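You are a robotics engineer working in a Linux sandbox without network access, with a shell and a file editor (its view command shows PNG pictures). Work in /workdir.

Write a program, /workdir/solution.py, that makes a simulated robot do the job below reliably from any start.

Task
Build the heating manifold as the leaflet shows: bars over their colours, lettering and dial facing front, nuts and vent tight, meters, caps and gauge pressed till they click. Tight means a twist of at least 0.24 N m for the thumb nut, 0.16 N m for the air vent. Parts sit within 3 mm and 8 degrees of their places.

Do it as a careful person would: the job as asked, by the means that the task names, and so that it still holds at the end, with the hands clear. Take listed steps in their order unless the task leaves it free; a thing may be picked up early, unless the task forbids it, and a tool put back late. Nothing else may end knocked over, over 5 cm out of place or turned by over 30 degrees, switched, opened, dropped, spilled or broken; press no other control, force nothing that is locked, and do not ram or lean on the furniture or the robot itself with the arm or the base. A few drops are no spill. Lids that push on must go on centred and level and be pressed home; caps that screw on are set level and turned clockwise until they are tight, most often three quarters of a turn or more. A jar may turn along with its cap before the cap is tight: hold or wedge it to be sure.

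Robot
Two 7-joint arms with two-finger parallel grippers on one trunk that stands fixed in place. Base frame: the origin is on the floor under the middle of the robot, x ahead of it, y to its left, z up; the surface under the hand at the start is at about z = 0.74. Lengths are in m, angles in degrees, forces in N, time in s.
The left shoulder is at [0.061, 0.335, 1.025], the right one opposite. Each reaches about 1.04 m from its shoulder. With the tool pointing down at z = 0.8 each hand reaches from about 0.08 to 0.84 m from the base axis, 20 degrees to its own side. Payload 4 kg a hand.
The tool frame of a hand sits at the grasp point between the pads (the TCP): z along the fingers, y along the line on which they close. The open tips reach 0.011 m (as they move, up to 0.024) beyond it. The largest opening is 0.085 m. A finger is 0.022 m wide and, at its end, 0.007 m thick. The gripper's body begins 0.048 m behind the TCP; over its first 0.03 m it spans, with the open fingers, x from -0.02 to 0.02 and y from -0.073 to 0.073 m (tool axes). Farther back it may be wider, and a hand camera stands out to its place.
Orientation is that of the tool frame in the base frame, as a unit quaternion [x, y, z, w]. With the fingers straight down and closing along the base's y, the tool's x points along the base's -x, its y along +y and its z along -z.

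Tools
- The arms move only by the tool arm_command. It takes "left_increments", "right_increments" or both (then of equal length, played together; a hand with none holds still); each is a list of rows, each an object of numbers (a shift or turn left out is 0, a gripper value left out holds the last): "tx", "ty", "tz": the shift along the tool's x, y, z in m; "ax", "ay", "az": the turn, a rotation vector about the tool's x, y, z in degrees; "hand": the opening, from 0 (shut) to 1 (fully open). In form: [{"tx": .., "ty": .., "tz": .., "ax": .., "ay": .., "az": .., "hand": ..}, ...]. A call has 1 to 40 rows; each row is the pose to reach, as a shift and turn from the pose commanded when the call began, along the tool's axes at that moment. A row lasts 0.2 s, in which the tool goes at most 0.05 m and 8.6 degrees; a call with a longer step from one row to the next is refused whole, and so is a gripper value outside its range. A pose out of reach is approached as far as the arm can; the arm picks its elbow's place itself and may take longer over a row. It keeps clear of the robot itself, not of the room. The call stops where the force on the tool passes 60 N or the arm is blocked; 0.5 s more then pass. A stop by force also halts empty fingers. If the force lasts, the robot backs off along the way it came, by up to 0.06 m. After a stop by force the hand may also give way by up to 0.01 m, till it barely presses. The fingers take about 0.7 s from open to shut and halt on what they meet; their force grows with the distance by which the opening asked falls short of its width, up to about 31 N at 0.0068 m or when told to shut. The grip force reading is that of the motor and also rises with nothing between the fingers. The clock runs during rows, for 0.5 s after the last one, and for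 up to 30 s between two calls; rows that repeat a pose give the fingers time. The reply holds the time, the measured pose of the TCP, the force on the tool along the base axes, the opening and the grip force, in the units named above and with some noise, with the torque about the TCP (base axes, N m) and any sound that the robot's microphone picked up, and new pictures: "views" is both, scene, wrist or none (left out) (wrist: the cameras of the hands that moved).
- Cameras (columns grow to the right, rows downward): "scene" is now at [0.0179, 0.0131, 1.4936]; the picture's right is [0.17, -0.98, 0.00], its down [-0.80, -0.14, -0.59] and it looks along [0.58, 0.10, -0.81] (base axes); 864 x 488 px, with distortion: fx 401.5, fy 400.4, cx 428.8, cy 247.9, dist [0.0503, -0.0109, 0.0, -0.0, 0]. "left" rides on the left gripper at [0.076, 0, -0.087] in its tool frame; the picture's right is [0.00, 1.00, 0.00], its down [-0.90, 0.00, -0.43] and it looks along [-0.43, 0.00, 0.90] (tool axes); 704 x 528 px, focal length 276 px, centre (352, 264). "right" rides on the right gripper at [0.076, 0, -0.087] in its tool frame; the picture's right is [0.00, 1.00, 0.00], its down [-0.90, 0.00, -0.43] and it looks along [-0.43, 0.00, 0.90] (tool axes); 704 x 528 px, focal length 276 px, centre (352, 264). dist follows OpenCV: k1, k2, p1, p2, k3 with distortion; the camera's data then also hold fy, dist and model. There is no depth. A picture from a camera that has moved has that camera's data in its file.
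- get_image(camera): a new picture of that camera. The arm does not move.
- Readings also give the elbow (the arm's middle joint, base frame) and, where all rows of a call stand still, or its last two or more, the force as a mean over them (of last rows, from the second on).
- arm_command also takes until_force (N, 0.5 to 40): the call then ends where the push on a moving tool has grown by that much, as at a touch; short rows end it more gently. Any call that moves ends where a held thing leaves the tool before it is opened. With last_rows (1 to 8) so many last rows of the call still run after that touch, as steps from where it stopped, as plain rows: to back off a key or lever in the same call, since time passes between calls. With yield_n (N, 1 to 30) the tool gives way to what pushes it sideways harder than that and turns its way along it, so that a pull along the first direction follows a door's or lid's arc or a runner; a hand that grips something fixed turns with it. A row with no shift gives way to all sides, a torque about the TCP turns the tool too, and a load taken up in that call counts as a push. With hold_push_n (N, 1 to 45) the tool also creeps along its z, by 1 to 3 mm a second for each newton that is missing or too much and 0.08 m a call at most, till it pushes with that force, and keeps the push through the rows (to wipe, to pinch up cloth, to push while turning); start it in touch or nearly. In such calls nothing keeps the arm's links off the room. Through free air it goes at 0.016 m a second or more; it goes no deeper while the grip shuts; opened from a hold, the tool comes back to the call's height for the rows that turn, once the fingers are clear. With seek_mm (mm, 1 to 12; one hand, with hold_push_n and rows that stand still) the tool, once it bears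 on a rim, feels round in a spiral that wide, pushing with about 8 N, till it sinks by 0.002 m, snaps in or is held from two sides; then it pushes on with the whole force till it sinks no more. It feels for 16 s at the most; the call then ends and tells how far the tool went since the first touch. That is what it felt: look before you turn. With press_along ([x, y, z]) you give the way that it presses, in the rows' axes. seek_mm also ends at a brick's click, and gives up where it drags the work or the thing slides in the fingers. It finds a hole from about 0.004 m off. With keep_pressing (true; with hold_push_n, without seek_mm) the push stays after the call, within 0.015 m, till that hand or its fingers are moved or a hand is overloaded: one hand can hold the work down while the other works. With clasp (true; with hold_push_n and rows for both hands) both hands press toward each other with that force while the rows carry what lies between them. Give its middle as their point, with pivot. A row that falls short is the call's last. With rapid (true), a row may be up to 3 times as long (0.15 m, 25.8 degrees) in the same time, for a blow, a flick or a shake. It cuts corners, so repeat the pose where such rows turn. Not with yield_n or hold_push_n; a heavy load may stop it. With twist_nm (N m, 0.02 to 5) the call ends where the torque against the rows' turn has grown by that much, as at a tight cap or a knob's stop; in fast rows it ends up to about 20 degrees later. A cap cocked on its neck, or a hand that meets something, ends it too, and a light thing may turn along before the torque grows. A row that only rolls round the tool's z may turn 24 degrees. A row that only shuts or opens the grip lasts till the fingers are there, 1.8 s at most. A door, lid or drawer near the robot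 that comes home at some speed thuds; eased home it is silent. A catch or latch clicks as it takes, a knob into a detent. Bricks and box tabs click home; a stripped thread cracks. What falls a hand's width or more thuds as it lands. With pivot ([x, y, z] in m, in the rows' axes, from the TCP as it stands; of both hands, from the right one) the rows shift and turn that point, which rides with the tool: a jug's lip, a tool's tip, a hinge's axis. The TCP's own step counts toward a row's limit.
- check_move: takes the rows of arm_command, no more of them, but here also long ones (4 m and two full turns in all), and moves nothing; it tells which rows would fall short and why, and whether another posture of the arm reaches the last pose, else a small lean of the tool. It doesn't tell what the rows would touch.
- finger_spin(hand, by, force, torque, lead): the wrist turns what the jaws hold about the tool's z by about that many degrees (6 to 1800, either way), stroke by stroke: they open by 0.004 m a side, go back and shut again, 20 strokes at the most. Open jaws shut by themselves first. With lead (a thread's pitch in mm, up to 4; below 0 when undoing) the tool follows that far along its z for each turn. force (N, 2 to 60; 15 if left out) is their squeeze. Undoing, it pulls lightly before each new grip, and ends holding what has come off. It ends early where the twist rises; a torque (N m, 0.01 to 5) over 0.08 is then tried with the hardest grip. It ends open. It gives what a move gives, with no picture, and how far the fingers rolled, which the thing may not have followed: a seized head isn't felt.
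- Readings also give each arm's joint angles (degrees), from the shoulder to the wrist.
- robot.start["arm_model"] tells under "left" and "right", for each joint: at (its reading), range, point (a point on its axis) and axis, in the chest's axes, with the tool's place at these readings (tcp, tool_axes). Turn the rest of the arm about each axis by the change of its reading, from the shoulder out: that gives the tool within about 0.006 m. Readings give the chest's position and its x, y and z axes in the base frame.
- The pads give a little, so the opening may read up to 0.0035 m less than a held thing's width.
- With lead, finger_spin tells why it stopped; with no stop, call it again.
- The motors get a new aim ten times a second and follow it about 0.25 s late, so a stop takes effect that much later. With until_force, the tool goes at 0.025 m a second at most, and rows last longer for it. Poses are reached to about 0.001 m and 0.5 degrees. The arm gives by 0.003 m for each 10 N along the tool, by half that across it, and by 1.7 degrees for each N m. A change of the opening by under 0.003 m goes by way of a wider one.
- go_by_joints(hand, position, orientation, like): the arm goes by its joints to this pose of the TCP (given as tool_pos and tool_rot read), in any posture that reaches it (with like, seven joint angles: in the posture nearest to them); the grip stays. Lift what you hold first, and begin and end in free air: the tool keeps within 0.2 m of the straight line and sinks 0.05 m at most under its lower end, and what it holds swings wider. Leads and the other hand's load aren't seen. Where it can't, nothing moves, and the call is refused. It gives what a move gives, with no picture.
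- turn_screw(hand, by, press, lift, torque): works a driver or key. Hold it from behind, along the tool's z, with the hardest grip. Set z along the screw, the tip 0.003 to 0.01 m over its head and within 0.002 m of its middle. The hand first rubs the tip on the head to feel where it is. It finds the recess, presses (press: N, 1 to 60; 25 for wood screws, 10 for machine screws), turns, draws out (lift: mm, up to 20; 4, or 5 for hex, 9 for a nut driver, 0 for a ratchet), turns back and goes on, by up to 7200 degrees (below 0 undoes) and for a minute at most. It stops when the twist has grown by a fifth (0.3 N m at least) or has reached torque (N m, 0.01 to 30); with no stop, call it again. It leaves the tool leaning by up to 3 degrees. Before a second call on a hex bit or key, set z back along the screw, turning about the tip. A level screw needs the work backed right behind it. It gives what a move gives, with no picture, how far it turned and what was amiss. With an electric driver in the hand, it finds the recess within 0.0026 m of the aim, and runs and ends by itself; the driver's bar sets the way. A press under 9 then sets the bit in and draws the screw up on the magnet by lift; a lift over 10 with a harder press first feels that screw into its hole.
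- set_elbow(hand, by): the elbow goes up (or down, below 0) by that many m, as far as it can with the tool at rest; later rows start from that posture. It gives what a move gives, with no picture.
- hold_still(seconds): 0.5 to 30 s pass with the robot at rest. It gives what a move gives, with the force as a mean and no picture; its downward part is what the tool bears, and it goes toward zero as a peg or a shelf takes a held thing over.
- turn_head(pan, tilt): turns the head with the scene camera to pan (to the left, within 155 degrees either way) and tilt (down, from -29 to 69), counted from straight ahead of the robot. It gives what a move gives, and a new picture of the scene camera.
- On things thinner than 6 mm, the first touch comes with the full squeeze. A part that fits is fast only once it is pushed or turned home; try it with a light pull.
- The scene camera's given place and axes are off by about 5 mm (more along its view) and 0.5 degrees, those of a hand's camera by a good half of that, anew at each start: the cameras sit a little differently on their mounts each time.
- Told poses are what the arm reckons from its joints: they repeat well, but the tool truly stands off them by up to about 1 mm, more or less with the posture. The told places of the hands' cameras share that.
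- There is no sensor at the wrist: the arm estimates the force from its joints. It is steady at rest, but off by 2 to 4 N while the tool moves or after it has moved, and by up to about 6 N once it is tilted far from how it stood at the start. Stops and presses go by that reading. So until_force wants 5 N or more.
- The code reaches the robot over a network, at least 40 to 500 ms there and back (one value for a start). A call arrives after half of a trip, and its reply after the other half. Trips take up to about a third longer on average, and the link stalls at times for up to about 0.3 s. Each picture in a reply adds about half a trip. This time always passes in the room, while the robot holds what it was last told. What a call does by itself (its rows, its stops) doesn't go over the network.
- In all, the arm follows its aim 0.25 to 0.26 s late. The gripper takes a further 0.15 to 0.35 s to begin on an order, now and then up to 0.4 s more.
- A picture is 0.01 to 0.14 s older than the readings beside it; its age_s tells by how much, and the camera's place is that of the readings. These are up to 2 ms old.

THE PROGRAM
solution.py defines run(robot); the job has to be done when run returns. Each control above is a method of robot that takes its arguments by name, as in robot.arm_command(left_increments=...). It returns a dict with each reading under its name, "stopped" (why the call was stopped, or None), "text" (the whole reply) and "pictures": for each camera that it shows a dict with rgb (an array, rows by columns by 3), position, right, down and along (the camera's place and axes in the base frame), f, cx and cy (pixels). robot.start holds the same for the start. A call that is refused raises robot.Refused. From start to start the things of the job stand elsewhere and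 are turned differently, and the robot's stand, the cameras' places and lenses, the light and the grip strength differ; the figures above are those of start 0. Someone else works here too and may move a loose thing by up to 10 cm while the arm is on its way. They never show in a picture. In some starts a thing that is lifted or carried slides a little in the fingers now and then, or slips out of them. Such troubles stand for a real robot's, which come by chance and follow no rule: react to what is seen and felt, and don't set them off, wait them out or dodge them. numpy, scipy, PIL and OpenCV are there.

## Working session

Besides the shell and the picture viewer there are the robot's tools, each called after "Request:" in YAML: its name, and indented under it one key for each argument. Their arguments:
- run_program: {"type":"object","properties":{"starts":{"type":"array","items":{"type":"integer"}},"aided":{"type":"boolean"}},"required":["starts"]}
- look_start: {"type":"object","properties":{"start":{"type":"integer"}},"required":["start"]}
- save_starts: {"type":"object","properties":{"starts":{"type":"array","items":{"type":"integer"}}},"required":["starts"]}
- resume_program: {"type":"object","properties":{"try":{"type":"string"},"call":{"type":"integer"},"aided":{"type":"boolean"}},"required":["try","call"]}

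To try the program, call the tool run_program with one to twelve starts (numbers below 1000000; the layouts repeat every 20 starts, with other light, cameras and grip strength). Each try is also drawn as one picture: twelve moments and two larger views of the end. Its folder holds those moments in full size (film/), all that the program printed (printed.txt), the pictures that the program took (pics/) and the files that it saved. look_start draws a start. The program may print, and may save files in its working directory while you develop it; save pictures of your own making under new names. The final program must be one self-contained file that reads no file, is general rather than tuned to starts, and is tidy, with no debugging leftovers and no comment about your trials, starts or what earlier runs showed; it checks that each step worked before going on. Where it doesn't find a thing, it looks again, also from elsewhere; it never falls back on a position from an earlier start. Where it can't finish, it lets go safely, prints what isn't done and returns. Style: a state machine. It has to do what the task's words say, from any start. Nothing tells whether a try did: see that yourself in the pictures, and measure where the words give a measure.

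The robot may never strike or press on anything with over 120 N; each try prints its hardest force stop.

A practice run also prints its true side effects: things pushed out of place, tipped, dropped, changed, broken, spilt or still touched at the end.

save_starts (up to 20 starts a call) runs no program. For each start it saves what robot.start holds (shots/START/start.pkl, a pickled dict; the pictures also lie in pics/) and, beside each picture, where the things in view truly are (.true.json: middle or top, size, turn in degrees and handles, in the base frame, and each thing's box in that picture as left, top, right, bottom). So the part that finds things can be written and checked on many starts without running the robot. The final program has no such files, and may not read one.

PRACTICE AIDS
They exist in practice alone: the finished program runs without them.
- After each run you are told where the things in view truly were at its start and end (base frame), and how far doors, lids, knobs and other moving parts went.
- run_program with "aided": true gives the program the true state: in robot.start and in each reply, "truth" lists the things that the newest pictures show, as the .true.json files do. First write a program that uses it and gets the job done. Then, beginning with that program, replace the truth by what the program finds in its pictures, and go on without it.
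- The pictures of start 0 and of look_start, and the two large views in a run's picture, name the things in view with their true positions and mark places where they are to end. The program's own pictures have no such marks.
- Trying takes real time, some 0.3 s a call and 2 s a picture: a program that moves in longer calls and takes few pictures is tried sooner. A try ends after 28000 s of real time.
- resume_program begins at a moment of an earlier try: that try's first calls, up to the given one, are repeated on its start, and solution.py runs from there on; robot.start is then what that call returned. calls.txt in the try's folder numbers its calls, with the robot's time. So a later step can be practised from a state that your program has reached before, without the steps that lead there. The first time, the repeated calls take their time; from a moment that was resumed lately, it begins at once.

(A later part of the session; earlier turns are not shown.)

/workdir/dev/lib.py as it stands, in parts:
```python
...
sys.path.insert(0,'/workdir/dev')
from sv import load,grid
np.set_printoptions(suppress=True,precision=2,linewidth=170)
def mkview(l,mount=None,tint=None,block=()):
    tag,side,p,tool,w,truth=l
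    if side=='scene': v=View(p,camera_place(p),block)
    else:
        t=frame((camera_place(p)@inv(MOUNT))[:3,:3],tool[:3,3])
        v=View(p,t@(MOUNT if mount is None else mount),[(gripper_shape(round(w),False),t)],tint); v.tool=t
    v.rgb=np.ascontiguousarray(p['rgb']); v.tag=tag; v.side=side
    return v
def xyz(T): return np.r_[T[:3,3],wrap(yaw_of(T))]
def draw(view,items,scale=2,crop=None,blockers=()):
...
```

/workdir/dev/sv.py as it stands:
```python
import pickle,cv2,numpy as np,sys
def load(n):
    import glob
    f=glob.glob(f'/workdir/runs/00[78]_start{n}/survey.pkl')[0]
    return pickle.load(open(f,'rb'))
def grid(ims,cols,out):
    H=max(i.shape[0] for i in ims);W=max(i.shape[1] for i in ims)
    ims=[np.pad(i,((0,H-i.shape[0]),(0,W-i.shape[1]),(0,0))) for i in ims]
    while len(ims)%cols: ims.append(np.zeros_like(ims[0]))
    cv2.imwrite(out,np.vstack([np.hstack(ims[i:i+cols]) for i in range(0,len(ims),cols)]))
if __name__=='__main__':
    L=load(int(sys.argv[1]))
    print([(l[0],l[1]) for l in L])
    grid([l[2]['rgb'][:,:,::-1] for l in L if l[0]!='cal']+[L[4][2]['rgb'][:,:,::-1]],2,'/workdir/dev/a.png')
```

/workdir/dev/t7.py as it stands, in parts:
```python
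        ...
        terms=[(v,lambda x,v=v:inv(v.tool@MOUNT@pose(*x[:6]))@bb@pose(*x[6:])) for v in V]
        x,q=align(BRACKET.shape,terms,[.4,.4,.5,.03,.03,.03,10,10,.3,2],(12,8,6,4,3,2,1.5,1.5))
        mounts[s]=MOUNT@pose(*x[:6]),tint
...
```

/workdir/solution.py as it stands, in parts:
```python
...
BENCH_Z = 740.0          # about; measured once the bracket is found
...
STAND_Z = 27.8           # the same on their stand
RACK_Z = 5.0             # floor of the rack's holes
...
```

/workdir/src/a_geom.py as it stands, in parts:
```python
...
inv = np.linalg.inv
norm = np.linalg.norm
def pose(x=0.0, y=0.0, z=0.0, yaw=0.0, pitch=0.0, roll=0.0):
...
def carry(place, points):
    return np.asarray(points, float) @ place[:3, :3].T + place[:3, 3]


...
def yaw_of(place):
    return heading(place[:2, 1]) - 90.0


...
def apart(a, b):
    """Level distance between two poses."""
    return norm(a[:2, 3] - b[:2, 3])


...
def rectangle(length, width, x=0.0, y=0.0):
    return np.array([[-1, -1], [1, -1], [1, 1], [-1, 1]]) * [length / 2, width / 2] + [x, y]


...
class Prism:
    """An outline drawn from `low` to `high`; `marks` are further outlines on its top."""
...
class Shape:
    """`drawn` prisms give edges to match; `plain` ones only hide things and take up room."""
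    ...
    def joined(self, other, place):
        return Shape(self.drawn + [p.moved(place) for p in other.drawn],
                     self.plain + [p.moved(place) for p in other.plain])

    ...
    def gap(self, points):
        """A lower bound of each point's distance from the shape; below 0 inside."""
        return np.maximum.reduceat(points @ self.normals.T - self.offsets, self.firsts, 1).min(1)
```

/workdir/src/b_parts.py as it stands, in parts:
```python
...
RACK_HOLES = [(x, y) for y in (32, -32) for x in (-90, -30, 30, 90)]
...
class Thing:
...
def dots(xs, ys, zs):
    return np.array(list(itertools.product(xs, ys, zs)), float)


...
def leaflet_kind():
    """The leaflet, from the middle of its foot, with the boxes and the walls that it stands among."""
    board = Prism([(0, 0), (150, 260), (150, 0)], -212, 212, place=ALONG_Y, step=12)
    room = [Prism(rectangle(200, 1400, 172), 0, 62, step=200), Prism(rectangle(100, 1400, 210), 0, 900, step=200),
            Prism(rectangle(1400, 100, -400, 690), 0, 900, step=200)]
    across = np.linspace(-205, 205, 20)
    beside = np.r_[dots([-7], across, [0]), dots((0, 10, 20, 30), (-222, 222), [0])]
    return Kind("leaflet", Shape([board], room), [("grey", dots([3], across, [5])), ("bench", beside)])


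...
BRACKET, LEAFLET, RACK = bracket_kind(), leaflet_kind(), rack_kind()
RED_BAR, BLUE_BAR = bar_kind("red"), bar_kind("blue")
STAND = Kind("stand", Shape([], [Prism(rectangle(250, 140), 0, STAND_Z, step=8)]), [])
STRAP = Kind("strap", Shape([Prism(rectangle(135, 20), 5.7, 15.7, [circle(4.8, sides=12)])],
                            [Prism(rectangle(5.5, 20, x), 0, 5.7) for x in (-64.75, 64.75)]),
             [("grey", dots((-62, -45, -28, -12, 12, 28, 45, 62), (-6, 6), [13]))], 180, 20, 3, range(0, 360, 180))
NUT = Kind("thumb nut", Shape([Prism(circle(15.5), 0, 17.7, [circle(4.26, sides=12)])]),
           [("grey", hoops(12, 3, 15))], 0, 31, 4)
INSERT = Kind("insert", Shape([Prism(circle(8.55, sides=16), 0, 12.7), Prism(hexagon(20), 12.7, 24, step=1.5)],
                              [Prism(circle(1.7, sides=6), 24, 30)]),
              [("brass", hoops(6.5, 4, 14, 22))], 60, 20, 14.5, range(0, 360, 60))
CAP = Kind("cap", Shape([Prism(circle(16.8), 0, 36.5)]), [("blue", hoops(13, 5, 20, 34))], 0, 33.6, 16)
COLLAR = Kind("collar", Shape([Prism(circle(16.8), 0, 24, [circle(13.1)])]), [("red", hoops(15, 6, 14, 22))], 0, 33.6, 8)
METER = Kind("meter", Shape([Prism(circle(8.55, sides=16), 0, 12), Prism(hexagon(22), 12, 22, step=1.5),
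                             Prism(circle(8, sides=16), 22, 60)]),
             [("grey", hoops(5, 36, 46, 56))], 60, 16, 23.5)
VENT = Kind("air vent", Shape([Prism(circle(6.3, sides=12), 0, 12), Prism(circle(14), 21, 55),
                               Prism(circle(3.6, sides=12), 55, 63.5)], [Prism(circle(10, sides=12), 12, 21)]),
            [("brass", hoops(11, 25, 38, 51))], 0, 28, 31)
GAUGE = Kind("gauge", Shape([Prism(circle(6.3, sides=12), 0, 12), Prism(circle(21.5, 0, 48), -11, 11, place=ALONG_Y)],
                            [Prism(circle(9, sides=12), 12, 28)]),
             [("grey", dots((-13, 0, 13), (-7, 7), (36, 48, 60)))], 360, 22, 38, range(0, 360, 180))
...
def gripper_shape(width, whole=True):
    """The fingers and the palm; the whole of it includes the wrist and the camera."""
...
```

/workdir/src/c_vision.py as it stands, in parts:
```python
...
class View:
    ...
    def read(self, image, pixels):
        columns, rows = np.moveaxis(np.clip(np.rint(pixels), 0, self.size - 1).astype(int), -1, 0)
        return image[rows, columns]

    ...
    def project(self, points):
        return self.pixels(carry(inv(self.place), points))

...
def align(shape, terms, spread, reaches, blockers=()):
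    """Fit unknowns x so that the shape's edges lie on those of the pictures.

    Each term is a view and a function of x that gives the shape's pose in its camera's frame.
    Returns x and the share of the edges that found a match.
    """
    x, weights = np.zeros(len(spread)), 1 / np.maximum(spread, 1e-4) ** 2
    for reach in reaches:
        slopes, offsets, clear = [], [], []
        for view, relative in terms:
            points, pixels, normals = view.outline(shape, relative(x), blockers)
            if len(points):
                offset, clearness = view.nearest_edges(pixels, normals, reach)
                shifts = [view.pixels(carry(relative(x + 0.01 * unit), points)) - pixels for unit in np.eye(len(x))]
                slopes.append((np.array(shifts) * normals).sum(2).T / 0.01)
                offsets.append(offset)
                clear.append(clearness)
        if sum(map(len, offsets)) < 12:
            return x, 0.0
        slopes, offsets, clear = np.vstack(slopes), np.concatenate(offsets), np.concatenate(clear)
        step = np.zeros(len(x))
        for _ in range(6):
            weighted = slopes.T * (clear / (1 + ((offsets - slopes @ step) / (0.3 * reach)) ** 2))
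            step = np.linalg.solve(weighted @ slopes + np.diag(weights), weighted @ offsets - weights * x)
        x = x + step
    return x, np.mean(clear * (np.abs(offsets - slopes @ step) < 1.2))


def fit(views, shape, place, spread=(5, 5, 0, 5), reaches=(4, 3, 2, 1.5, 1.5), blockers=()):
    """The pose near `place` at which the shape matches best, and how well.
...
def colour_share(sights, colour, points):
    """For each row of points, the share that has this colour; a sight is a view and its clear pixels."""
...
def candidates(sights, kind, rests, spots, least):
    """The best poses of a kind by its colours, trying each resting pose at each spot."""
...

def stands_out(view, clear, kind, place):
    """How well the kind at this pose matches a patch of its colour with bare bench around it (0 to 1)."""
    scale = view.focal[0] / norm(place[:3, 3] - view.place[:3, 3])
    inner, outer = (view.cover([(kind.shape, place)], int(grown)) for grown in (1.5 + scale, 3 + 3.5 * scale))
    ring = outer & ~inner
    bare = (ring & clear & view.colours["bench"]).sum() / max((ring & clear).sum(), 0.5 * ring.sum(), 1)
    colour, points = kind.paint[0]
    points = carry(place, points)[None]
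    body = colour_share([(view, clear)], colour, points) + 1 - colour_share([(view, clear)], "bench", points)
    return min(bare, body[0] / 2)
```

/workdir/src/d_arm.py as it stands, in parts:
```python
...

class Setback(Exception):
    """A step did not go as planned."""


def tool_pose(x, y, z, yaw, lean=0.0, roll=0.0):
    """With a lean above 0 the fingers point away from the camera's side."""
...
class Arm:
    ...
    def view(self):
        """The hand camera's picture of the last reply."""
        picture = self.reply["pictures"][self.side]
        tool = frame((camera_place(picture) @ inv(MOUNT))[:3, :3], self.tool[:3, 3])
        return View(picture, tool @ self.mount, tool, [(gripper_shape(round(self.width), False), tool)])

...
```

```bash
cd /workdir && python3 - <<'E'
s=open('src/c_vision.py').read()
s=s.replace('''                clear.append(clearness)
        if sum(map(len, offsets)) < 12:
            return x, 0.0
        slopes, offsets, clear = np.vstack(slopes), np.concatenate(offsets), np.concatenate(clear)
''','''                clear.append(clearness)
        if sum(map(len, offsets)) < 12:
            return x, 0.0
        trust = np.concatenate([each * min(1, 50 / len(each)) for each in clear])
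        slopes, offsets, clear = np.vstack(slopes), np.concatenate(offsets), np.concatenate(clear)
''').replace("slopes.T * (clear / (1","slopes.T * (trust / (1")
open('src/c_vision.py','w').write(s)
E
sed -i "s/\[.4,.4,.5,.03,.03,.03,10,10,.3,2\]/[3,3,4,.15,.15,.15,10,10,3,2]/" dev/t7.py && python3 dev/t7.py | grep -v ' br ' | head -8
cat > dev/t8.py <<'E'
exec(open('/workdir/dev/lib.py').read())
def spots(step,z=0): return dots(range(250,950,step),range(-700,650,step),[BENCH_Z+z])
def turns(kind,step,z=0): return [pose(z=z,yaw=a) for a in np.arange(0,kind.repeat or 1,step)]
NAMES={'thumb nut':NUT,'clamp strap':STRAP,'valve insert':INSERT,'blue valve cap':CAP,'red lock collar':COLLAR,'red manifold bar':RED_BAR,'blue manifold bar':BLUE_BAR}
ims=[]
for n in map(int,sys.argv[1:]):
    L=load(n); t0=time.time(); mounts,b,f=pickle.load(open(f'dev/cal_{n}.pkl','rb'))
    TR=[(NAMES[t['name']],np.array(t['centre'])*1000,t['yaw']) for t in {(t['name'],tuple(t['centre'])):t for l in L for t in l[5]}.values() if t['name'] in NAMES]
    def err(k,p):
        c=[(norm(t[1][:2]-p[:2,3]),t) for t in TR if t[0] is k]
        if not c or min(c,key=lambda e:e[0])[0]>30: return xyz(p)
        t=min(c,key=lambda e:e[0])[1]; return np.r_[p[:2,3]-t[1][:2],(yaw_of(p)-t[2]+{STRAP:90,INSERT:30}.get(k,0)+k.repeat/2)%(k.repeat or 1e-9)-k.repeat/2]
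    sc=mkview(L[2],block=[(gripper_shape(85),l[3]) for l in L[:2]])
    V=[mkview(l,*mounts[l[1]]) for l in L if l[1]!='scene']; back=[v for v in V if v.tag=='back']
    C=candidates([(v,v.clear()) for v in back],LEAFLET,[f],dots(range(-30,31,2),range(-30,31,2),[0]),0.6)
    f2,q=fit(back,LEAFLET.shape,C[0],(5,5,0,2)); print(n,'leaf',xyz(f),xyz(f2),round(q,2)); f=f2
    fixed=[(BRACKET.shape,b),(Shape(LEAFLET.shape.drawn),f)]
    S=[(v,v.clear(fixed)) for v in back]
    for k,z,sp in ((RED_BAR,STAND_Z,6),(BLUE_BAR,STAND_Z,6),(RACK,0,6)):
        C=candidates(S,k,[pose(z=z,yaw=a) for a in range(0,180,4)],spots(sp),0.6)
        R=[fit(back,k.shape,C[0]@pose(yaw=a),(5,5,0,3),(6,4,3,2,1.5,1.5)) for a in (0,180)]
        p,q=max(R,key=lambda r:r[1]); print('  ',k.name,len(C),err(k,p),[round(r[1],2) for r in R],round(time.time()-t0,1))
        fixed.append((k.shape,p))
    for kk,h in zip([METER]*3+[GAUGE,VENT],RACK_HOLES[:4]+RACK_HOLES[7:]): fixed.append((kk.shape,p@pose(*h,RACK_Z,30*(kk is METER))))
    fixed.append((STAND.shape,pose(*(fixed[2][1][:2,3]+fixed[3][1][:2,3])/2,740,yaw_of(fixed[2][1]))))
    G=dots(range(-580,76,3),range(-600,630,3),[0]); G=G[(G[:,0]<-5)|(abs(G[:,1])>215)]; G=carry(f,G)
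    for v in [sc]+back+[V[0],V[1],V[4]]:
        t0=time.time(); clear=v.clear(fixed); items=list(fixed); out=[]
        sp=G[v.read(cv2.dilate(np.uint8(clear&~v.colours['bench']),np.ones((5,5))),v.project(G+[0,0,15]))>0]
        for k in (STRAP,NUT,INSERT,CAP,COLLAR):
            for c in candidates([(v,clear)],k,turns(k,5 if k is STRAP else 60),sp,0.55):
                p,q=max((fit([v],k.shape,c@pose(yaw=a),(3,3,0,10),(4,3,2,1.5),fixed) for a in ((0,30) if k is INSERT else (0,))),key=lambda r:r[1])
                so=stands_out(v,clear,k,p)
                if so>0.4: items.append((k.shape,p)); out.append(f'{k.name[:6]}{err(k,p).round(1)} {q:.2f}/{so:.2f}')
        if n==int(sys.argv[1]): print('    ',v.tag,v.side,round(time.time()-t0,1),'; '.join(out)); ims.append(draw(v,items,1.3))
grid(ims,2,'dev/a.png')
E
python3 dev/t8.py 10 0 1 2 3 4 5 7 12 14 16 19
```

```text
     left [ 0.27  1.06 -4.71  0.02  0.11 -0.02] [ 0.28 -0.05  0.16  0.18] 0.71
     right [ 1.75 -1.31 -1.37 -0.07  0.04 -0.06] [-0.37 -0.48 -0.6   0.22] 0.64  t 1.8
     left [ 0.54 -0.74  2.55 -0.07  0.22  0.25] [ 0.5   0.14 -0.01 -0.3 ] 0.71
     right [-1.11  1.65 -2.4   0.19 -0.26 -0.13] [ 0.59  0.29  0.11 -0.11] 0.72  t 1.6
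     left [ 6.06 -3.8  -6.77 -0.3  -0.4  -0.14] [ 0.17 -0.89  0.85 -0.05] 0.64
     right [ 2.58 -1.32 -3.04  0.12  0.09 -0.07] [ 0.2  -0.46  0.29  0.07] 0.75  t 1.6
     left [ 0.09 -0.03 -1.91 -0.    0.08  0.05] [ 0.26  0.21 -0.09 -0.21] 0.72
     right [ 1.1  -1.51  0.07 -0.02  0.12  0.04] [ 0.14 -0.38 -0.58 -0.21] 0.66  t 1.9
10 leaf [814.97 -74.53 740.    -0.71] [838.77 -52.75 740.    -1.48] 0.79
   red bar 3 [ 0.18 -0.33 -0.09] [np.float32(0.66), np.float32(0.9)] 1.9
   blue bar 1 [ 0.52 -0.14 -0.16] [np.float32(0.56), np.float32(0.88)] 3.4
   rack 18 [ 727.88 -369.33  740.    -90.24] [np.float32(0.62), np.float32(0.78)] 4.8
     scene scene 4.3 strap[321.9 579.9 740.    3.4] 0.20/0.41; strap[373.6 567.2 740.   -0.6] 0.23/0.49; strap[472.9 570.3 740.   -4.8] 0.17/0.47; strap[568.8 567.5 740.    2.5] 0.21/0.45; strap[739.8 563.4 740.    0.4] 0.32/0.63; strap[788.1 570.7 740.   -0.4] 0.27/0.51; strap[838.7 564.4 740.   -4. ] 0.31/0.45; strap[ 811.  -166.1  740.    94.8] 0.55/0.77; strap[ 808.8 -115.1  740.    89.4] 0.44/0.79; strap[809.8 -64.1 740.   87.5] 0.48/0.77; strap[812.6  20.  740.   88.4] 0.53/0.91; strap[817.   79.6 740.   76.7] 0.58/0.66; strap[732.1  25.  740.  101. ] 0.56/0.77; strap[-15.5  -3.3  -0.3] 0.76/1.00; strap[ 907.2 -347.9  740.    89.4] 0.69/0.63; strap[ 806.9 -219.2  740.    80.3] 0.53/0.64; strap[-20.9 -17.6  -0.8] 0.46/0.88; strap[538.3 -84.1 740.   90.6] 0.73/0.81; strap[537.4 -32.5 740.   91.6] 0.76/0.81; strap[812.7 131.6 740.   91.8] 0.48/0.51; strap[ 862.3 -498.6  740.   151.9] 0.53/0.45; strap[ 894.3 -654.6  740.   165.2] 0.39/0.57; strap[533.1  24.4 740.   94.7] 0.67/0.71; strap[ 538.8 -143.5  740.    90.1] 0.64/0.76; strap[ 837.8 -652.2  740.     0.6] 0.63/0.81; strap[ 898.6 -595.1  740.    80.5] 0.59/0.43; strap[907.4 403.  740.   90.2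] 0.57/0.41; strap[ 907.  -291.9  740.    89.7] 0.60/0.60; strap[443.6 161.4 740.  100.5] 0.39/0.62; strap[466.4  56.2 740.  103.1] 0.44/0.62; strap[895.  450.9 740.   -6. ] 0.49/0.43; strap[732.3 -73.4 740.   71.5] 0.39/0.50; strap[514.9  78.2 740.  172. ] 0.33/0.55; thumb [740.6 577.9 740.   -0.1] 0.16/0.48; thumb [ 898.9 -653.1  740.     0.2] 0.27/0.58; thumb [728.2  38.3 740.    0.4] 0.39/0.85; thumb [919.7 212.3 740.   -0. ] 0.37/0.41; thumb [ 823.7 -145.2  740.     0.1] 0.48/0.60; thumb [ 823.4 -124.   740.     0. ] 0.39/0.43; thumb [ 872.9 -647.2  740.    -0.1] 0.47/0.61; thumb [ 898.8 -381.2  740.     0.4] 0.57/0.55; thumb [819.8 -94.7 740.   -0. ] 0.33/0.67; thumb [735.8  16.3 740.    0. ] 0.35/0.70; thumb [ 808.8 -199.3  740.     0.1] 0.41/0.70; thumb [ 809.  -182.   740.    -0.1] 0.43/0.70; thumb [ 808.9 -164.7  740.    -0.1] 0.46/0.73; thumb [ 809.  -135.9  740.    -0. ] 0.42/0.54; thumb [ 810.9 -112.1  740.    -0.2] 0.41/0.52; thumb [812.1 -13.7 740.   -0.1] 0.43/0.77; thumb [812.7   4.6 740.   -0. ] 0.39/0.75; thumb [815.6  63.8 740.    0. ] 0.42/0.62; thumb [444.5 158.1 740.    0.8] 0.44/0.69; thumb [450.8 126.8 740.    0.1] 0.39/0.69; thumb [454.7 108.2 740.   -0.1] 0.37/0.62; thumb [462.2  79.7 740.   -0. ] 0.24/0.69; thumb [743.6  -1.8 740.   -0.1] 0.36/0.53; thumb [749.7 -57.4 740.    0. ] 0.44/0.62; thumb [748.5 -38.5 740.    0. ] 0.36/0.62; thumb [842.  564.6 740.   -0.1] 0.17/0.43; thumb [ 883.8 -514.6  740.    -0.1] 0.66/0.44; thumb [ 812.9 -222.8  740.     0. ] 0.44/0.60; thumb [823.4 -38.3 740.   -0.2] 0.47/0.70; thumb [813.   23.5 740.   -0.1] 0.44/0.73; thumb [811.7 -76.4 740.   -0. ] 0.30/0.69; thumb [815.4  44.3 740.    0.1] 0.38/0.55; thumb [815.6  84.4 740.    0. ] 0.38/0.62; thumb [816.3  99.9 740.    0.1] 0.46/0.77; thumb [736.9 -20.6 740.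   -0.1] 0.41/0.69; thumb [468.   58.7 740.   -0.3] 0.44/0.69; thumb [792.6 565.1 740.    0.2] 0.22/0.44; thumb [ 882.1 -532.2  740.    -0.1] 0.55/0.48; thumb [ 536.2 -156.5  740.    -0.2] 0.48/0.50; thumb [575.1 564.9 740.    0.4] 0.33/0.44; thumb [ 806.3 -238.6  740.     0.1] 0.52/0.62; thumb [-12.4  -4.4   0. ] 0.61/0.47; thumb [724.6 566.5 740.   -0.1] 0.21/0.60; thumb [ 904.  -362.6  740.     0.1] 0.47/0.47; thumb [ 907.  -311.7  740.     0.1] 0.78/0.69; thumb [727.8  -2.3 740.    0.2] 0.41/0.60; thumb [428.4 569.4 740.   -0.1] 0.13/0.44; thumb [440.4 138.2 740.    0. ] 0.34/0.50; thumb [-19.3  -5.6   0. ] 0.69/0.62; thumb [910.2 454.9 740.    0.4] 0.64/0.55; insert[-16.5   0.5   4.2] 0.76/0.98; insert[ 831.3 -647.5  740.    27.7] 0.45/0.70; insert[909.6 493.  740.   32.9] 0.46/0.41; insert[-27.1   0.8 -22.5] 0.74/0.93; insert[ 799.8 -390.9  740.    -3.5] 0.78/0.49; insert[890.9 481.9 740.   29.9] 0.44/0.50; insert[706.1 142.5 740.    0.9] 0.65/0.69; insert[ 651.5 -316.7  740.    30.1] 0.42/0.52; insert[ 651.6 -467.3  740.    33.3] 0.59/0.78; insert[ 651.3 -436.9  740.    29.1] 0.50/0.69; insert[ 649.2 -392.3  740.    -1.2] 0.49/0.72; insert[ 650.1 -368.6  740.    -1.6] 0.39/0.67; insert[ 810.4 -643.3  740.     2.5] 0.52/0.56; insert[880.7 505.1 740.   30.4] 0.60/0.50; insert[ 651.4 -344.4  740.    -1.7] 0.48/0.71; cap[ 529.4 -298.8  740.     0.6] 0.97/0.96; cap[-20.5   3.3   0. ] 0.96/0.83; cap[ 577.9 -387.   740.     0.1] 0.97/0.98; cap[ 7.8 -9.5  0. ] 0.63/0.42; collar[-19.9   7.7   0. ] 0.76/0.96; collar[-16.3   4.3   0. ] 0.66/0.96
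     back left 0.7 strap[568.7 581.3 740.    0.5] 0.29/0.44; strap[619.3 572.8 740.    0.2] 0.27/0.50; strap[670.3 573.  740.    0.3] 0.29/0.49; strap[721.2 573.  740.    0.1] 0.29/0.49; strap[773.  573.1 740.   -0. ] 0.28/0.49; strap[824.3 573.1 740.    0.1] 0.28/0.48; strap[ 0.8 -5.8 -0.3] 0.76/0.97; strap[753.5  38.8 740.  101.5] 0.51/0.62; strap[773.2 -63.6 740.  100.1] 0.47/0.69; strap[919.5 208.8 740.   55.4] 0.29/0.55; thumb [0.5 0.  0. ] 0.80/0.88; thumb [ 1.1 -0.3  0. ] 0.75/0.88; thumb [754.2  36.1 740.    0.5] 0.35/0.75; thumb [765.6 -15.9 740.    0.9] 0.34/0.66; thumb [580.1 576.  740.    0.1] 0.16/0.42; thumb [598.9 576.  740.    0.2] 0.13/0.42; thumb [616.3 576.  740.   -0.1] 0.13/0.42; thumb [634.8 576.  740.   -0.3] 0.13/0.42; thumb [652.1 576.5 740.    0.1] 0.14/0.43; thumb [671.  576.3 740.   -0.2] 0.13/0.42; thumb [688.  576.2 740.   -0.2] 0.15/0.42; thumb [708.4 576.7 740.   -0.1] 0.27/0.42; thumb [727.6 576.6 740.    0.2] 0.17/0.42; thumb [745.4 576.2 740.    0.1] 0.13/0.42; thumb [754.6  12.6 740.   -0.3] 0.24/0.66; thumb [764.9 -39.6 740.   -1.2] 0.30/0.71; thumb [771.9 -57.2 740.   -0.3] 0.34/0.81; thumb [764.  575.7 740.   -0.3] 0.13/0.42; thumb [781.6 576.  740.    0.3] 0.12/0.42; thumb [800.6 576.1 740.    0.1] 0.12/0.42; thumb [765.    3.9 740.    1. ] 0.28/0.65; thumb [817.9 575.4 740.   -0.2] 0.14/0.43; thumb [837.3 576.3 740.    0. ] 0.15/0.42; thumb [854.1 575.8 740.    0.2] 0.15/0.42; thumb [881.3 574.7 740.   -0.2] 0.12/0.43; thumb [920.2 226.1 740.    0.5] 0.28/0.56; thumb [919.9 249.1 740.   -0.2] 0.28/0.50; insert[ 0.3 -0.9  3.9] 0.82/1.00; insert[925.  504.1 740.   -4.7] 0.35/0.41; insert[  2.8 -23.6  29.7] 0.44/0.52
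     back right 0.2 strap[ 0.  -1.7 -0.3] 0.80/1.00; strap[753.1  41.2 740.  101.6] 0.48/0.62; strap[773.8 -60.2 740.  101.4] 0.52/0.69; thumb [755.4  27.7 740.    0.4] 0.23/0.71; thumb [758.2   2.5 740.    0.1] 0.28/0.68; thumb [769.8 -14.6 740.   -0.8] 0.25/0.62; thumb [766.6 -32.9 740.   -0.3] 0.24/0.67; thumb [747.8  42.4 740.   -0. ] 0.22/0.62; thumb [769.9 -51.3 740.    0.2] 0.29/0.75; insert[-0.  -0.9  4.1] 0.67/0.94; insert[-0.5 -0.2 -9.7] 0.67/0.98; insert[ 876.6 -656.   740.     3. ] 0.34/0.50; insert[ 897.8 -649.8  740.     4.2] 0.19/0.52; cap[ 549.2 -302.7  740.    -0.2] 0.93/0.98; cap[ 0.8 -0.2  0. ] 0.86/0.94; cap[ 598.8 -393.2  740.     0.6] 0.91/0.95; collar[0.3 0.4 0. ] 0.89/0.94
     park left 0.6 strap[326.1 580.  740.   -0.2] 0.30/0.47; strap[376.9 582.4 740.   -2.6] 0.24/0.46; strap[428.  580.1 740.    0.2] 0.32/0.49; strap[479.2 585.  740.   -0. ] 0.27/0.50; strap[539.5 580.  740.   -0. ] 0.32/0.52; strap[-0.1  0.2 -0.2] 0.92/0.99; strap[590.  579.9 740.   -0.1] 0.30/0.48; strap[457.5 161.6 740.  103.8] 0.52/0.62; strap[483.1  56.3 740.  103.5] 0.52/0.62; thumb [454.4 153.9 740.   -0.9] 0.33/0.75; thumb [461.6 138.5 740.   -0.5] 0.28/0.66; thumb [474.   86.4 740.    0.6] 0.33/0.70; thumb [469.2 105.3 740.    0.5] 0.27/0.67; thumb [476.1  66.1 740.    0.3] 0.24/0.65; thumb [459.8 584.2 740.   -0.8] 0.17/0.43; thumb [500.6 583.9 740.   -0. ] 0.16/0.47; thumb [516.9 583.9 740.   -0.2] 0.15/0.42; thumb [572.8 583.4 740.    0. ] 0.19/0.45; thumb [480.1  49.7 740.   -0.1] 0.28/0.56; thumb [461.9 121.1 740.   -0.4] 0.35/0.66
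     park right 0.1 strap[ 247.4 -475.4  740.   113.4] 0.13/0.50; insert[ 0.  -0.5  2.6] 0.73/0.96; insert[ 243.9 -636.7  740.    -0.3] 0.24/0.45; cap[ 549.1 -302.7  740.     0.4] 0.85/1.00; collar[ 1.  -0.3  0. ] 0.87/0.99; collar[ 4.7 -3.1  0. ] 0.56/0.80
     cal left 0.2 strap[-1.5  4.8 -0.2] 0.61/0.99; strap[925.4 449.4 740.   95.1] 0.57/0.56; strap[919.3 362.2 740.   82.2] 0.57/0.62; strap[773.1 -60.2 740.  100.6] 0.46/0.62; strap[  5.7 -21.9   0.2] 0.39/0.45; strap[751.1  48.2 740.  101.9] 0.40/0.62; thumb [480.   74.8 740.    0.7] 0.28/0.90; thumb [771.6 -32.8 740.   -0.4] 0.25/0.69; thumb [ 0.3 -1.   0. ] 0.82/0.73; thumb [757.6  36.  740.    0.2] 0.25/0.69; thumb [762.3  11.7 740.    0.5] 0.32/0.62; thumb [765.7  -5.4 740.   -0.1] 0.32/0.69; thumb [775.5 -53.1 740.   -0.1] 0.29/0.69; thumb [ 0.6 17.1  0. ] 0.34/0.64; thumb [479.   55.9 740.    0.4] 0.25/0.50; thumb [754.8  54.7 740.    0.2] 0.28/0.50; insert[-0.1 -0.2  2.1] 0.70/0.98; insert[-0.9 -0.9 -2.7] 0.77/0.98
0 leaf [803.44  52.66 740.     1.89] [789.89  40.13 740.     1.34] 0.73
   red bar 4 [ 0.73  0.76 -0.3 ] [np.float32(0.68), np.float32(0.7)] 1.8
   blue bar 1 [ 1.19  0.55 -0.17] [np.float32(0.69), np.float32(0.81)] 3.4
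   rack 14 [ 698.62 -288.52  740.    -93.37] [np.float32(0.69), np.float32(0.82)] 5.0
1 leaf [845.97 -18.07 740.    -0.15] [835.72  11.25 740.    -0.05] 0.6
   red bar 3 [ 1.19 -0.58 -0.48] [np.float32(0.63), np.float32(0.84)] 1.9
   blue bar 1 [  1.21   5.48 179.49] [np.float32(0.65), np.float32(0.55)] 3.5
   rack 14 [ 741.17 -222.11  740.    -91.92] [np.float32(0.76), np.float32(0.87)] 5.1
2 leaf [ 844.59 -104.16  740.      0.14] [834.68 -88.92 740.     0.08] 0.83
   red bar 2 [0.07 0.1  0.1 ] [np.float32(0.75), np.float32(0.88)] 1.9
   blue bar 1 [ 0.62 -0.    0.1 ] [np.float32(0.74), np.float32(0.86)] 3.4
   rack 15 [ 756.88 -422.1   740.    -88.18] [np.float32(0.77), np.float32(0.85)] 4.8
3 leaf [790.11   8.95 740.     0.4 ] [784.1    8.22 740.    -0.08] 0.71
   red bar 3 [0.97 0.41 0.09] [np.float32(0.63), np.float32(0.81)] 1.8
   blue bar 2 [-3.99  3.55 -2.24] [np.float32(0.37), np.float32(0.4)] 3.2
   rack 18 [ 697.97 -324.71  740.    -84.89] [np.float32(0.67), np.float32(0.8)] 4.8
4 leaf [800.22 -70.54 740.     0.16] [798.08 -53.49 740.     0.25] 0.77
   red bar 2 [ 1.36 -0.84 -0.04] [np.float32(0.69), np.float32(0.86)] 1.6
   blue bar 1 [ 1.44 -0.77 -0.04] [np.float32(0.74), np.float32(0.89)] 3.0
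   rack 16 [ 698.09 -379.74  740.    -90.31] [np.float32(0.74), np.float32(0.84)] 4.5
5 leaf [802.21  54.34 740.    -0.05] [795.35  49.39 740.    -0.93] 0.72
   red bar 4 [ 1.72 -0.36  0.06] [np.float32(0.71), np.float32(0.91)] 1.5
   blue bar 2 [1.88 0.52 0.09] [np.float32(0.72), np.float32(0.89)] 2.7
   rack 13 [ 699.97 -266.96  740.    -90.07] [np.float32(0.69), np.float32(0.79)] 4.1
7 leaf [847.91 -20.64 740.    -1.08] [832.36  -0.2  740.    -0.95] 0.63
   red bar 3 [ 1.04 -0.5  -0.15] [np.float32(0.68), np.float32(0.88)] 1.4
   blue bar 1 [ 0.99 -0.18 -0.19] [np.float32(0.7), np.float32(0.88)] 2.7
   rack 13 [ 749.72 -269.18  740.     89.88] [np.float32(0.58), np.float32(0.57)] 3.8
12 leaf [826.39 -31.36 740.    -0.04] [835.36 -43.02 740.     0.26] 0.73
   red bar 3 [-0.23 -0.02  0.07] [np.float32(0.66), np.float32(0.88)] 1.4
   blue bar 1 [ 0.27 -0.03  0.02] [np.float32(0.65), np.float32(0.88)] 2.6
   rack 11 [ 729.19 -337.85  740.    -88.32] [np.float32(0.64), np.float32(0.79)] 3.8
14 leaf [774.72  42.42 740.     0.36] [790.63  40.07 740.    -0.14] 0.7
   red bar 3 [ 1.83 -0.7  -0.17] [np.float32(0.63), np.float32(0.82)] 1.5
   blue bar 3 [ 1.88 -0.95 -0.14] [np.float32(0.62), np.float32(0.84)] 2.7
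   rack 15 [ 699.92 -268.89  740.     89.78] [np.float32(0.67), np.float32(0.66)] 4.0
16 leaf [839.04  17.25 740.    -0.65] [846.89   8.68 740.     0.32] 0.79
   red bar 4 [-0.14 -0.66 -0.19] [np.float32(0.65), np.float32(0.89)] 1.4
   blue bar 1 [ 0.19 -0.12 -0.19] [np.float32(0.69), np.float32(0.9)] 2.7
   rack 12 [ 756.9  -312.57  740.    -92.11] [np.float32(0.56), np.float32(0.74)] 4.0
19 leaf [ 786.13 -153.67  740.     -1.16] [ 787.16 -126.97  740.     -0.71] 0.42
   red bar 2 [-0.49  0.09  0.16] [np.float32(0.56), np.float32(0.86)] 1.5
   blue bar 1 [-2.83  0.45 -1.4 ] [np.float32(0.51), np.float32(0.6)] 2.8
   rack 15 [ 696.16 -426.18  740.    -92.42] [np.float32(0.62), np.float32(0.74)] 4.1
```

```bash
cd /workdir && python3 - <<'E'
s=open('src/b_parts.py').read()
s=s.replace("Prism(rectangle(1400, 100, -400, 690), 0, 900, step=200)]","Prism(rectangle(1400, 100, -400, 675), 0, 900, step=200)]")
s=s.replace('''             [("grey", dots((-62, -45, -28, -12, 12, 28, 45, 62), (-6, 6), [13]))], 180''','''             [("grey", dots((-66, -63, -45, -20, 20, 45, 63, 66), (-7, 7), (3, 14)))], 180''')
open('src/b_parts.py','w').write(s)
s=open('src/c_vision.py').read()
s=s.replace('''def stands_out(''','''def stands_out(''')
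open('src/c_vision.py','w').write(s)
E
cat > src/d_bench.py <<'E'
# ----------------------------------------------------------------------------
# What stands on the bench
# ----------------------------------------------------------------------------

class Setback(Exception):
    """A step did not go as planned."""


SCATTERED = (STRAP, NUT, INSERT, CAP, COLLAR)
RACKED = dict(zip(RACK_HOLES[:4] + RACK_HOLES[7:], (METER, METER, METER, GAUGE, VENT)))


def turns(kind, step, z=0.0):
    return [pose(z=z, yaw=yaw) for yaw in np.arange(0, kind.repeat or 1, step)]


def grid(step):
    return dots(range(200, 1000, step), range(-750, 750, step), [BENCH_Z])


def best_fit(views, shape, places, *arguments):
    return max((fit(views, shape, place, *arguments) for place in places), key=lambda result: result[1])


class Bench:
    def __init__(self, leaflet, bracket):
        self.leaflet, self.bracket = Thing(LEAFLET, leaflet), Thing(BRACKET, bracket)
        self.manifold = [self.bracket]     # the bracket and all that is fitted to it
        self.holders = []                  # the rack and the bars' stand
        self.stock = []                    # parts that wait in those
        self.loose = []                    # parts on the bare bench

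    def shapes(self, *without):
        things = self.manifold + self.holders + self.stock + self.loose
        return [(thing.kind.shape, thing.place) for thing in things if thing not in without]

    def ceiling(self):
        return max(carry(place, shape.corners)[:, 2].max() for shape, place in self.shapes())

    def remove(self, thing):
        for group in (self.manifold, self.stock, self.loose):
            if thing in group:
                group.remove(thing)

    def floor(self, step):
        """Spots of the bench that the leaflet, the boxes and the walls leave free."""
        spots = dots(range(-600, 76, step), range(-590, 612, step), [0])
        return carry(self.leaflet.place, spots[(spots[:, 0] < -8) | (abs(spots[:, 1]) > 218)])

    def find_large(self, views, kind, z=0.0, shape=None):
        """The pose of a bar or of the rack, or None."""
        known = [(thing.kind.shape, thing.place) for thing in self.manifold]
        sights = [(view, view.clear(known + [(Shape(LEAFLET.shape.drawn), self.leaflet.place)])) for view in views]
        for place in candidates(sights, kind, turns(kind, 5, z)[:36], self.floor(7), 0.6)[:2]:
            place, quality = best_fit(views, shape or kind.shape, [place, place @ pose(yaw=180)],
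                                      (6, 6, 0, 3), (8, 6, 4, 3, 2, 1.5, 1.5), known)
            if quality > 0.55:
                return place

    def find_stock(self, views):
        """Find the bars on their stand and the rack with its parts; tells whether all were found."""
        slots = [(kind, pose(*hole, RACK_Z, 30 * (kind is METER))) for hole, kind in RACKED.items()]
        full_rack = RACK.shape
        for kind, slot in slots:
            full_rack = full_rack.joined(kind.shape, slot)
        red, blue = (self.find_large(views, kind, STAND_Z) for kind in (RED_BAR, BLUE_BAR))
        rack = self.find_large(views, RACK, shape=full_rack)
        if red is None or blue is None or rack is None:
            return False
        self.holders = [Thing(RACK, rack), Thing(STAND, pose(*(red + blue)[:2, 3] / 2, BENCH_Z, yaw_of(red)))]
        self.stock = [Thing(RED_BAR, red), Thing(BLUE_BAR, blue)] + [Thing(kind, rack @ slot) for kind, slot in slots]
        return True

    def notice(self, view):
        """Bring the list of loose parts up to date with a picture."""
        known = self.shapes(*self.loose)
        clear = view.clear(known)
        for thing in list(self.loose):
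            if colour_share([(view, clear)], "bench", carry(thing.place, thing.kind.paint[0][1])) > 0.8:
                self.loose.remove(thing)
        spots = self.floor(3)
        spots = spots[norm(spots - view.place[:3, 3], axis=1) < 520]
        busy = cv2.dilate(np.uint8(clear & ~view.colours["bench"]), np.ones((5, 5)))
        spots = spots[view.read(busy, view.project(spots + [0, 0, 15])) > 0]
        found = []
        for kind in SCATTERED:
            for place in candidates([(view, clear)], kind, turns(kind, 4 if kind is STRAP else 60), spots, 0.55)[:12]:
                if stands_out(view, clear, kind, place) > 0.55:
                    starts = [place @ pose(yaw=yaw) for yaw in ((0, 20, 40) if kind is INSERT else (0,))]
                    place, quality = best_fit([view], kind.shape, starts, (3, 3, 0, 10 * bool(kind.repeat)),
                                              (5, 4, 3, 2, 1.5), known)
                    distinct = stands_out(view, clear, kind, place)
                    if quality > 0.5 and distinct > 0.7 and quality + distinct > 1.4:
                        found.append((quality + distinct, Thing(kind, place)))
        fresh = []
        for _, thing in sorted(found, key=lambda entry: -entry[0]):
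            if not any(overlap(thing, other) for other in fresh):
                fresh.append(thing)
        self.loose = [old for old in self.loose if not any(overlap(old, new) for new in fresh)] + fresh
        return fresh

    def gaps(self, shape, place, *without):
        """How far a shape at this pose stays from each thing near it."""
        gaps = [LEAFLET.shape.gap(carry(inv(self.leaflet.place) @ place, shape.skin)).min()]
        for other, where in self.shapes(*without):
            if apart(place, where) < other.radius + 170:
                relative = inv(where) @ place
                gaps.append(min(other.gap(carry(relative, shape.skin)).min(),
                                shape.gap(carry(inv(relative), other.skin)).min()))
        return np.array(gaps)


def overlap(one, other):
    return one.kind.shape.gap(carry(inv(one.place) @ other.place, other.kind.shape.skin)).min() < 0 \
        or apart(one.place, other.place) < 15


E
git init -q 2>/dev/null; git mv src/d_arm.py src/e_arm.py 2>/dev/null || mv src/d_arm.py src/e_arm.py
python3 - <<'E'
s=open('/workdir/src/e_arm.py').read()
s=s.replace('''class Setback(Exception):
    """A step did not go as planned."""


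''','')
open('/workdir/src/e_arm.py','w').write(s)
s=open('/workdir/dev/lib.py').read().replace('[a-d]_','[a-e]_')
open('/workdir/dev/lib.py','w').write(s)
E
cat > dev/t8.py <<'E'
exec(open('/workdir/dev/lib.py').read())
NAMES={'thumb nut':NUT,'clamp strap':STRAP,'valve insert':INSERT,'blue valve cap':CAP,'red lock collar':COLLAR,'red manifold bar':RED_BAR,'blue manifold bar':BLUE_BAR}
ims=[]
for n in map(int,sys.argv[1:]):
    L=load(n); t0=time.time(); mounts,b,f=pickle.load(open(f'dev/cal_{n}.pkl','rb'))
    TR=[(NAMES[t['name']],np.array(t['centre'])*1000,t['yaw']) for t in {(t['name'],tuple(t['centre'])):t for l in L for t in l[5]}.values() if t['name'] in NAMES]
    def err(k,p):
        c=[(norm(t[1][:2]-p[:2,3]),t) for t in TR if t[0] is k]
        if not c or min(c,key=lambda e:e[0])[0]>30: return '@%d,%d'%tuple(p[:2,3])
        d,t=min(c,key=lambda e:e[0]); a=(yaw_of(p)-t[2]+{STRAP:90,INSERT:30}.get(k,0)+k.repeat/2)%(k.repeat or 1e-9)-k.repeat/2
        return '%.1f'%d+('/%.0f'%a if k.repeat else '')
    V=[mkview(l,*mounts[l[1]]) for l in L if l[1]!='scene']; back=[v for v in V if v.tag=='back']
    C=candidates([(v,v.clear()) for v in back],LEAFLET,[f],dots(range(-40,41,2),range(-40,41,2),[0]),0.6)
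    f,q=fit(back,LEAFLET.shape,C[0],(5,5,0,1))
    B=Bench(f,b); ok=B.find_stock(back); t1=time.time()
    for v in V[2:]+V[:2]+back: B.notice(v)
    print(n,ok,round(t1-t0,1),round(time.time()-t1,1),[err(t.kind,t.place) for t in B.stock[:2]],xyz(B.holders[0].place) if ok else '')
    print('    ',' | '.join(k.name+' '+' '.join(err(k,t.place) for t in B.loose if t.kind is k) for k in SCATTERED))
    if len(ims)<4: ims+=[draw(v,B.shapes()+[(LEAFLET.shape,f)],1.3) for v in back]
grid_=__import__('sv').grid; grid_(ims,2,'dev/a.png')
E
sed -i 's/^from sv import load,grid/from sv import load,grid as sheet/' dev/lib.py
sed -i 's/(12,8,6,4,3,2,1.5,1.5)/(16,12,12,8,8,6,4,3,2,1.5,1.5)/' dev/t7.py; python3 dev/t7.py | grep -v ' br ' | awk '{printf "%s ", $(NF-(/right/?2:0))}'; echo; python3 dev/t8.py 10 0 1 2 3 4 5 7 12 14 16 19
```

```text
0.71 0.64 0.71 0.72 0.73 0.75 0.72 0.66 0.73 0.72 0.79 0.65 0.76 0.71 0.73 0.64 0.77 0.66 0.69 0.69 0.78 0.65 0.74 0.63 
10 True 2.2 6.8 ['0.4/-0', '0.5/-0'] [ 727.82 -369.49  740.    -90.33]
     strap 0.3/-0 1.1/-0 | thumb nut 0.4 1.1 | insert 0.5/7 0.9/-0 0.4/-0 | cap @549,-302 @598,-393 0.9 | collar 1.1 0.4
0 True 2.6 5.1 ['0.7/-0', '1.4/-0'] [ 698.62 -288.52  740.    -93.36]
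     strap 0.7/-0 | thumb nut 1.3 1.4 | insert 0.9/9 1.5/-2 1.0/-6 | cap @484,-358 1.6 1.3 | collar 0.9 0.5 0.5
1 True 2.6 5.9 ['1.3/-0', '1.3/-1'] [ 741.03 -222.17  740.    -91.99]
     strap 1.0/0 0.5/0 | thumb nut 0.9 0.9 | insert 1.5/-3 1.1/-1 | cap 0.3 @553,-284 @559,-222 | collar 0.6 0.7
2 True 2.3 4.9 ['0.4/0', '0.6/-0'] [ 756.92 -422.18  740.    -88.21]
     strap 1.2/-0 1.6/-0 | thumb nut 1.0 0.4 | insert 0.6/1 0.4/1 0.5/-5 | cap @643,-412 @657,-496 0.6 | collar 0.6 0.3 0.6
3 True 2.3 6.7 ['1.0/0', '0.8/0'] [ 697.85 -324.7   740.    -84.79]
     strap 1.0/-0 0.4/-1 | thumb nut 0.5 0.7 | insert 0.7/-4 1.8/6 4.0/8 | cap @567,-310 0.7 @577,-188 | collar 0.2 4.3 1.6
4 True 1.9 4.5 ['1.6/-0', '1.6/-0'] [ 698.15 -380.    740.    -90.23]
     strap 0.3/0 @572,161 | thumb nut 0.5 1.7 | insert 1.6/4 1.8/2 2.3/-2 | cap @566,-440 @570,-251 7.5 | collar 1.5 0.9 2.5
5 True 2.1 5.1 ['1.8/0', '1.9/0'] [ 699.91 -266.98  740.    -90.08]
     strap 1.2/0 1.1/-0 | thumb nut 1.5 2.0 | insert 0.8/-9 0.6/-6 0.4/0 | cap @461,-349 @579,-218 0.7 | collar 1.0 0.8
7 False 2.1 7.2 [] 
     strap @719,121 13.5/-0 | thumb nut 0.9 0.9 | insert 0.4/-3 0.6/-0 0.3/2 | cap 0.1 0.6 0.4 | collar 2.9 0.5 0.3
12 True 2.1 4.9 ['0.2/0', '0.3/0'] [ 729.1  -338.12  740.    -88.46]
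     strap 6.3/-0 23.8/-0 | thumb nut 0.4 0.8 | insert 0.3/-1 0.1/-3 0.8/6 | cap @600,-422 0.4 0.7 | collar 0.6 0.5
14 False 2.3 5.8 [] 
     strap 1.1/-1 1.3/-1 | thumb nut 0.9 1.0 | insert 0.2/-6 0.5/-13 | cap 1.7 @607,-285 @601,-193 | collar 1.2 0.5 0.6
16 True 2.2 4.7 ['0.7/-0', '0.2/-0'] [ 756.93 -312.6   740.    -92.07]
     strap 1.0/-0 0.9/0 | thumb nut 0.3 1.0 | insert 0.8/7 1.0/3 | cap 0.9 0.9 @664,-381 | collar 1.9 0.1 0.5
19 True 2.2 4.8 ['0.1/1', '0.3/1'] [ 695.99 -426.3   740.    -92.47]
     strap 0.6/-0 4.3/0 | thumb nut 0.9 1.5 | insert 2.0/0 1.6/1 1.6/9 | cap @541,-500 @586,-301 2.0 | collar 1.5 0.9 0.7
```

```bash
cd /workdir && ls src && cat > dev/t9.py <<'E'
exec(open('/workdir/dev/lib.py').read())
ims=[]
for n in map(int,sys.argv[1:]):
    L=load(n); mounts,b,f=pickle.load(open(f'dev/cal_{n}.pkl','rb'))
    V=[mkview(l,*mounts[l[1]]) for l in L if l[1]!='scene']; back=[v for v in V if v.tag=='back']
    C=candidates([(v,v.clear()) for v in back],LEAFLET,[f],dots(range(-40,41,2),range(-40,41,2),[0]),0.6)
    f,q=fit(back,LEAFLET.shape,C[0],(5,5,0,1)); B=Bench(f,b)
    full=RACK.shape
    for hole,kind in RACKED.items(): full=full.joined(kind.shape,pose(*hole,RACK_Z,30*(kind is METER)))
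    known=[(BRACKET.shape,b)]
    S=[(v,v.clear(known+[(Shape(LEAFLET.shape.drawn),f)])) for v in back]
    C=candidates(S,RACK,turns(RACK,5),B.floor(7),0.6)
    R=[fit(back,full,C[0]@pose(yaw=a),(6,6,0,3),(8,6,4,3,2,1.5,1.5),known) for a in (0,180)]
    print(n,xyz(C[0]),[(xyz(p),round(float(q),2)) for p,q in R],[B.find_large(back,k,STAND_Z) is None for k in (RED_BAR,BLUE_BAR)])
    ims+=[draw(back[1],[(full,p)],3,crop=15) for p,q in R]
sheet(ims,2,'dev/a.png')
E
python3 dev/t9.py 7 14 10
```

```text
a_geom.py
b_parts.py
c_vision.py
d_bench.py
e_arm.py
7 [ 745.79 -268.79  740.     90.  ] [(array([ 749.6 , -269.2 ,  740.  ,   89.81]), 0.34), (array([ 749.72, -269.16,  740.  ,  -90.09]), 0.45)] [False, False]
14 [ 701.02 -262.77  740.     90.  ] [(array([ 700.02, -268.55,  740.  ,   89.65]), 0.41), (array([ 700.14, -268.31,  740.  ,  -90.35]), 0.53)] [False, False]
10 [ 734.68 -367.24  740.     90.  ] [(array([ 727.86, -369.21,  740.  ,   89.71]), 0.29), (array([ 727.82, -369.49,  740.  ,  -90.33]), 0.75)] [False, False]
```

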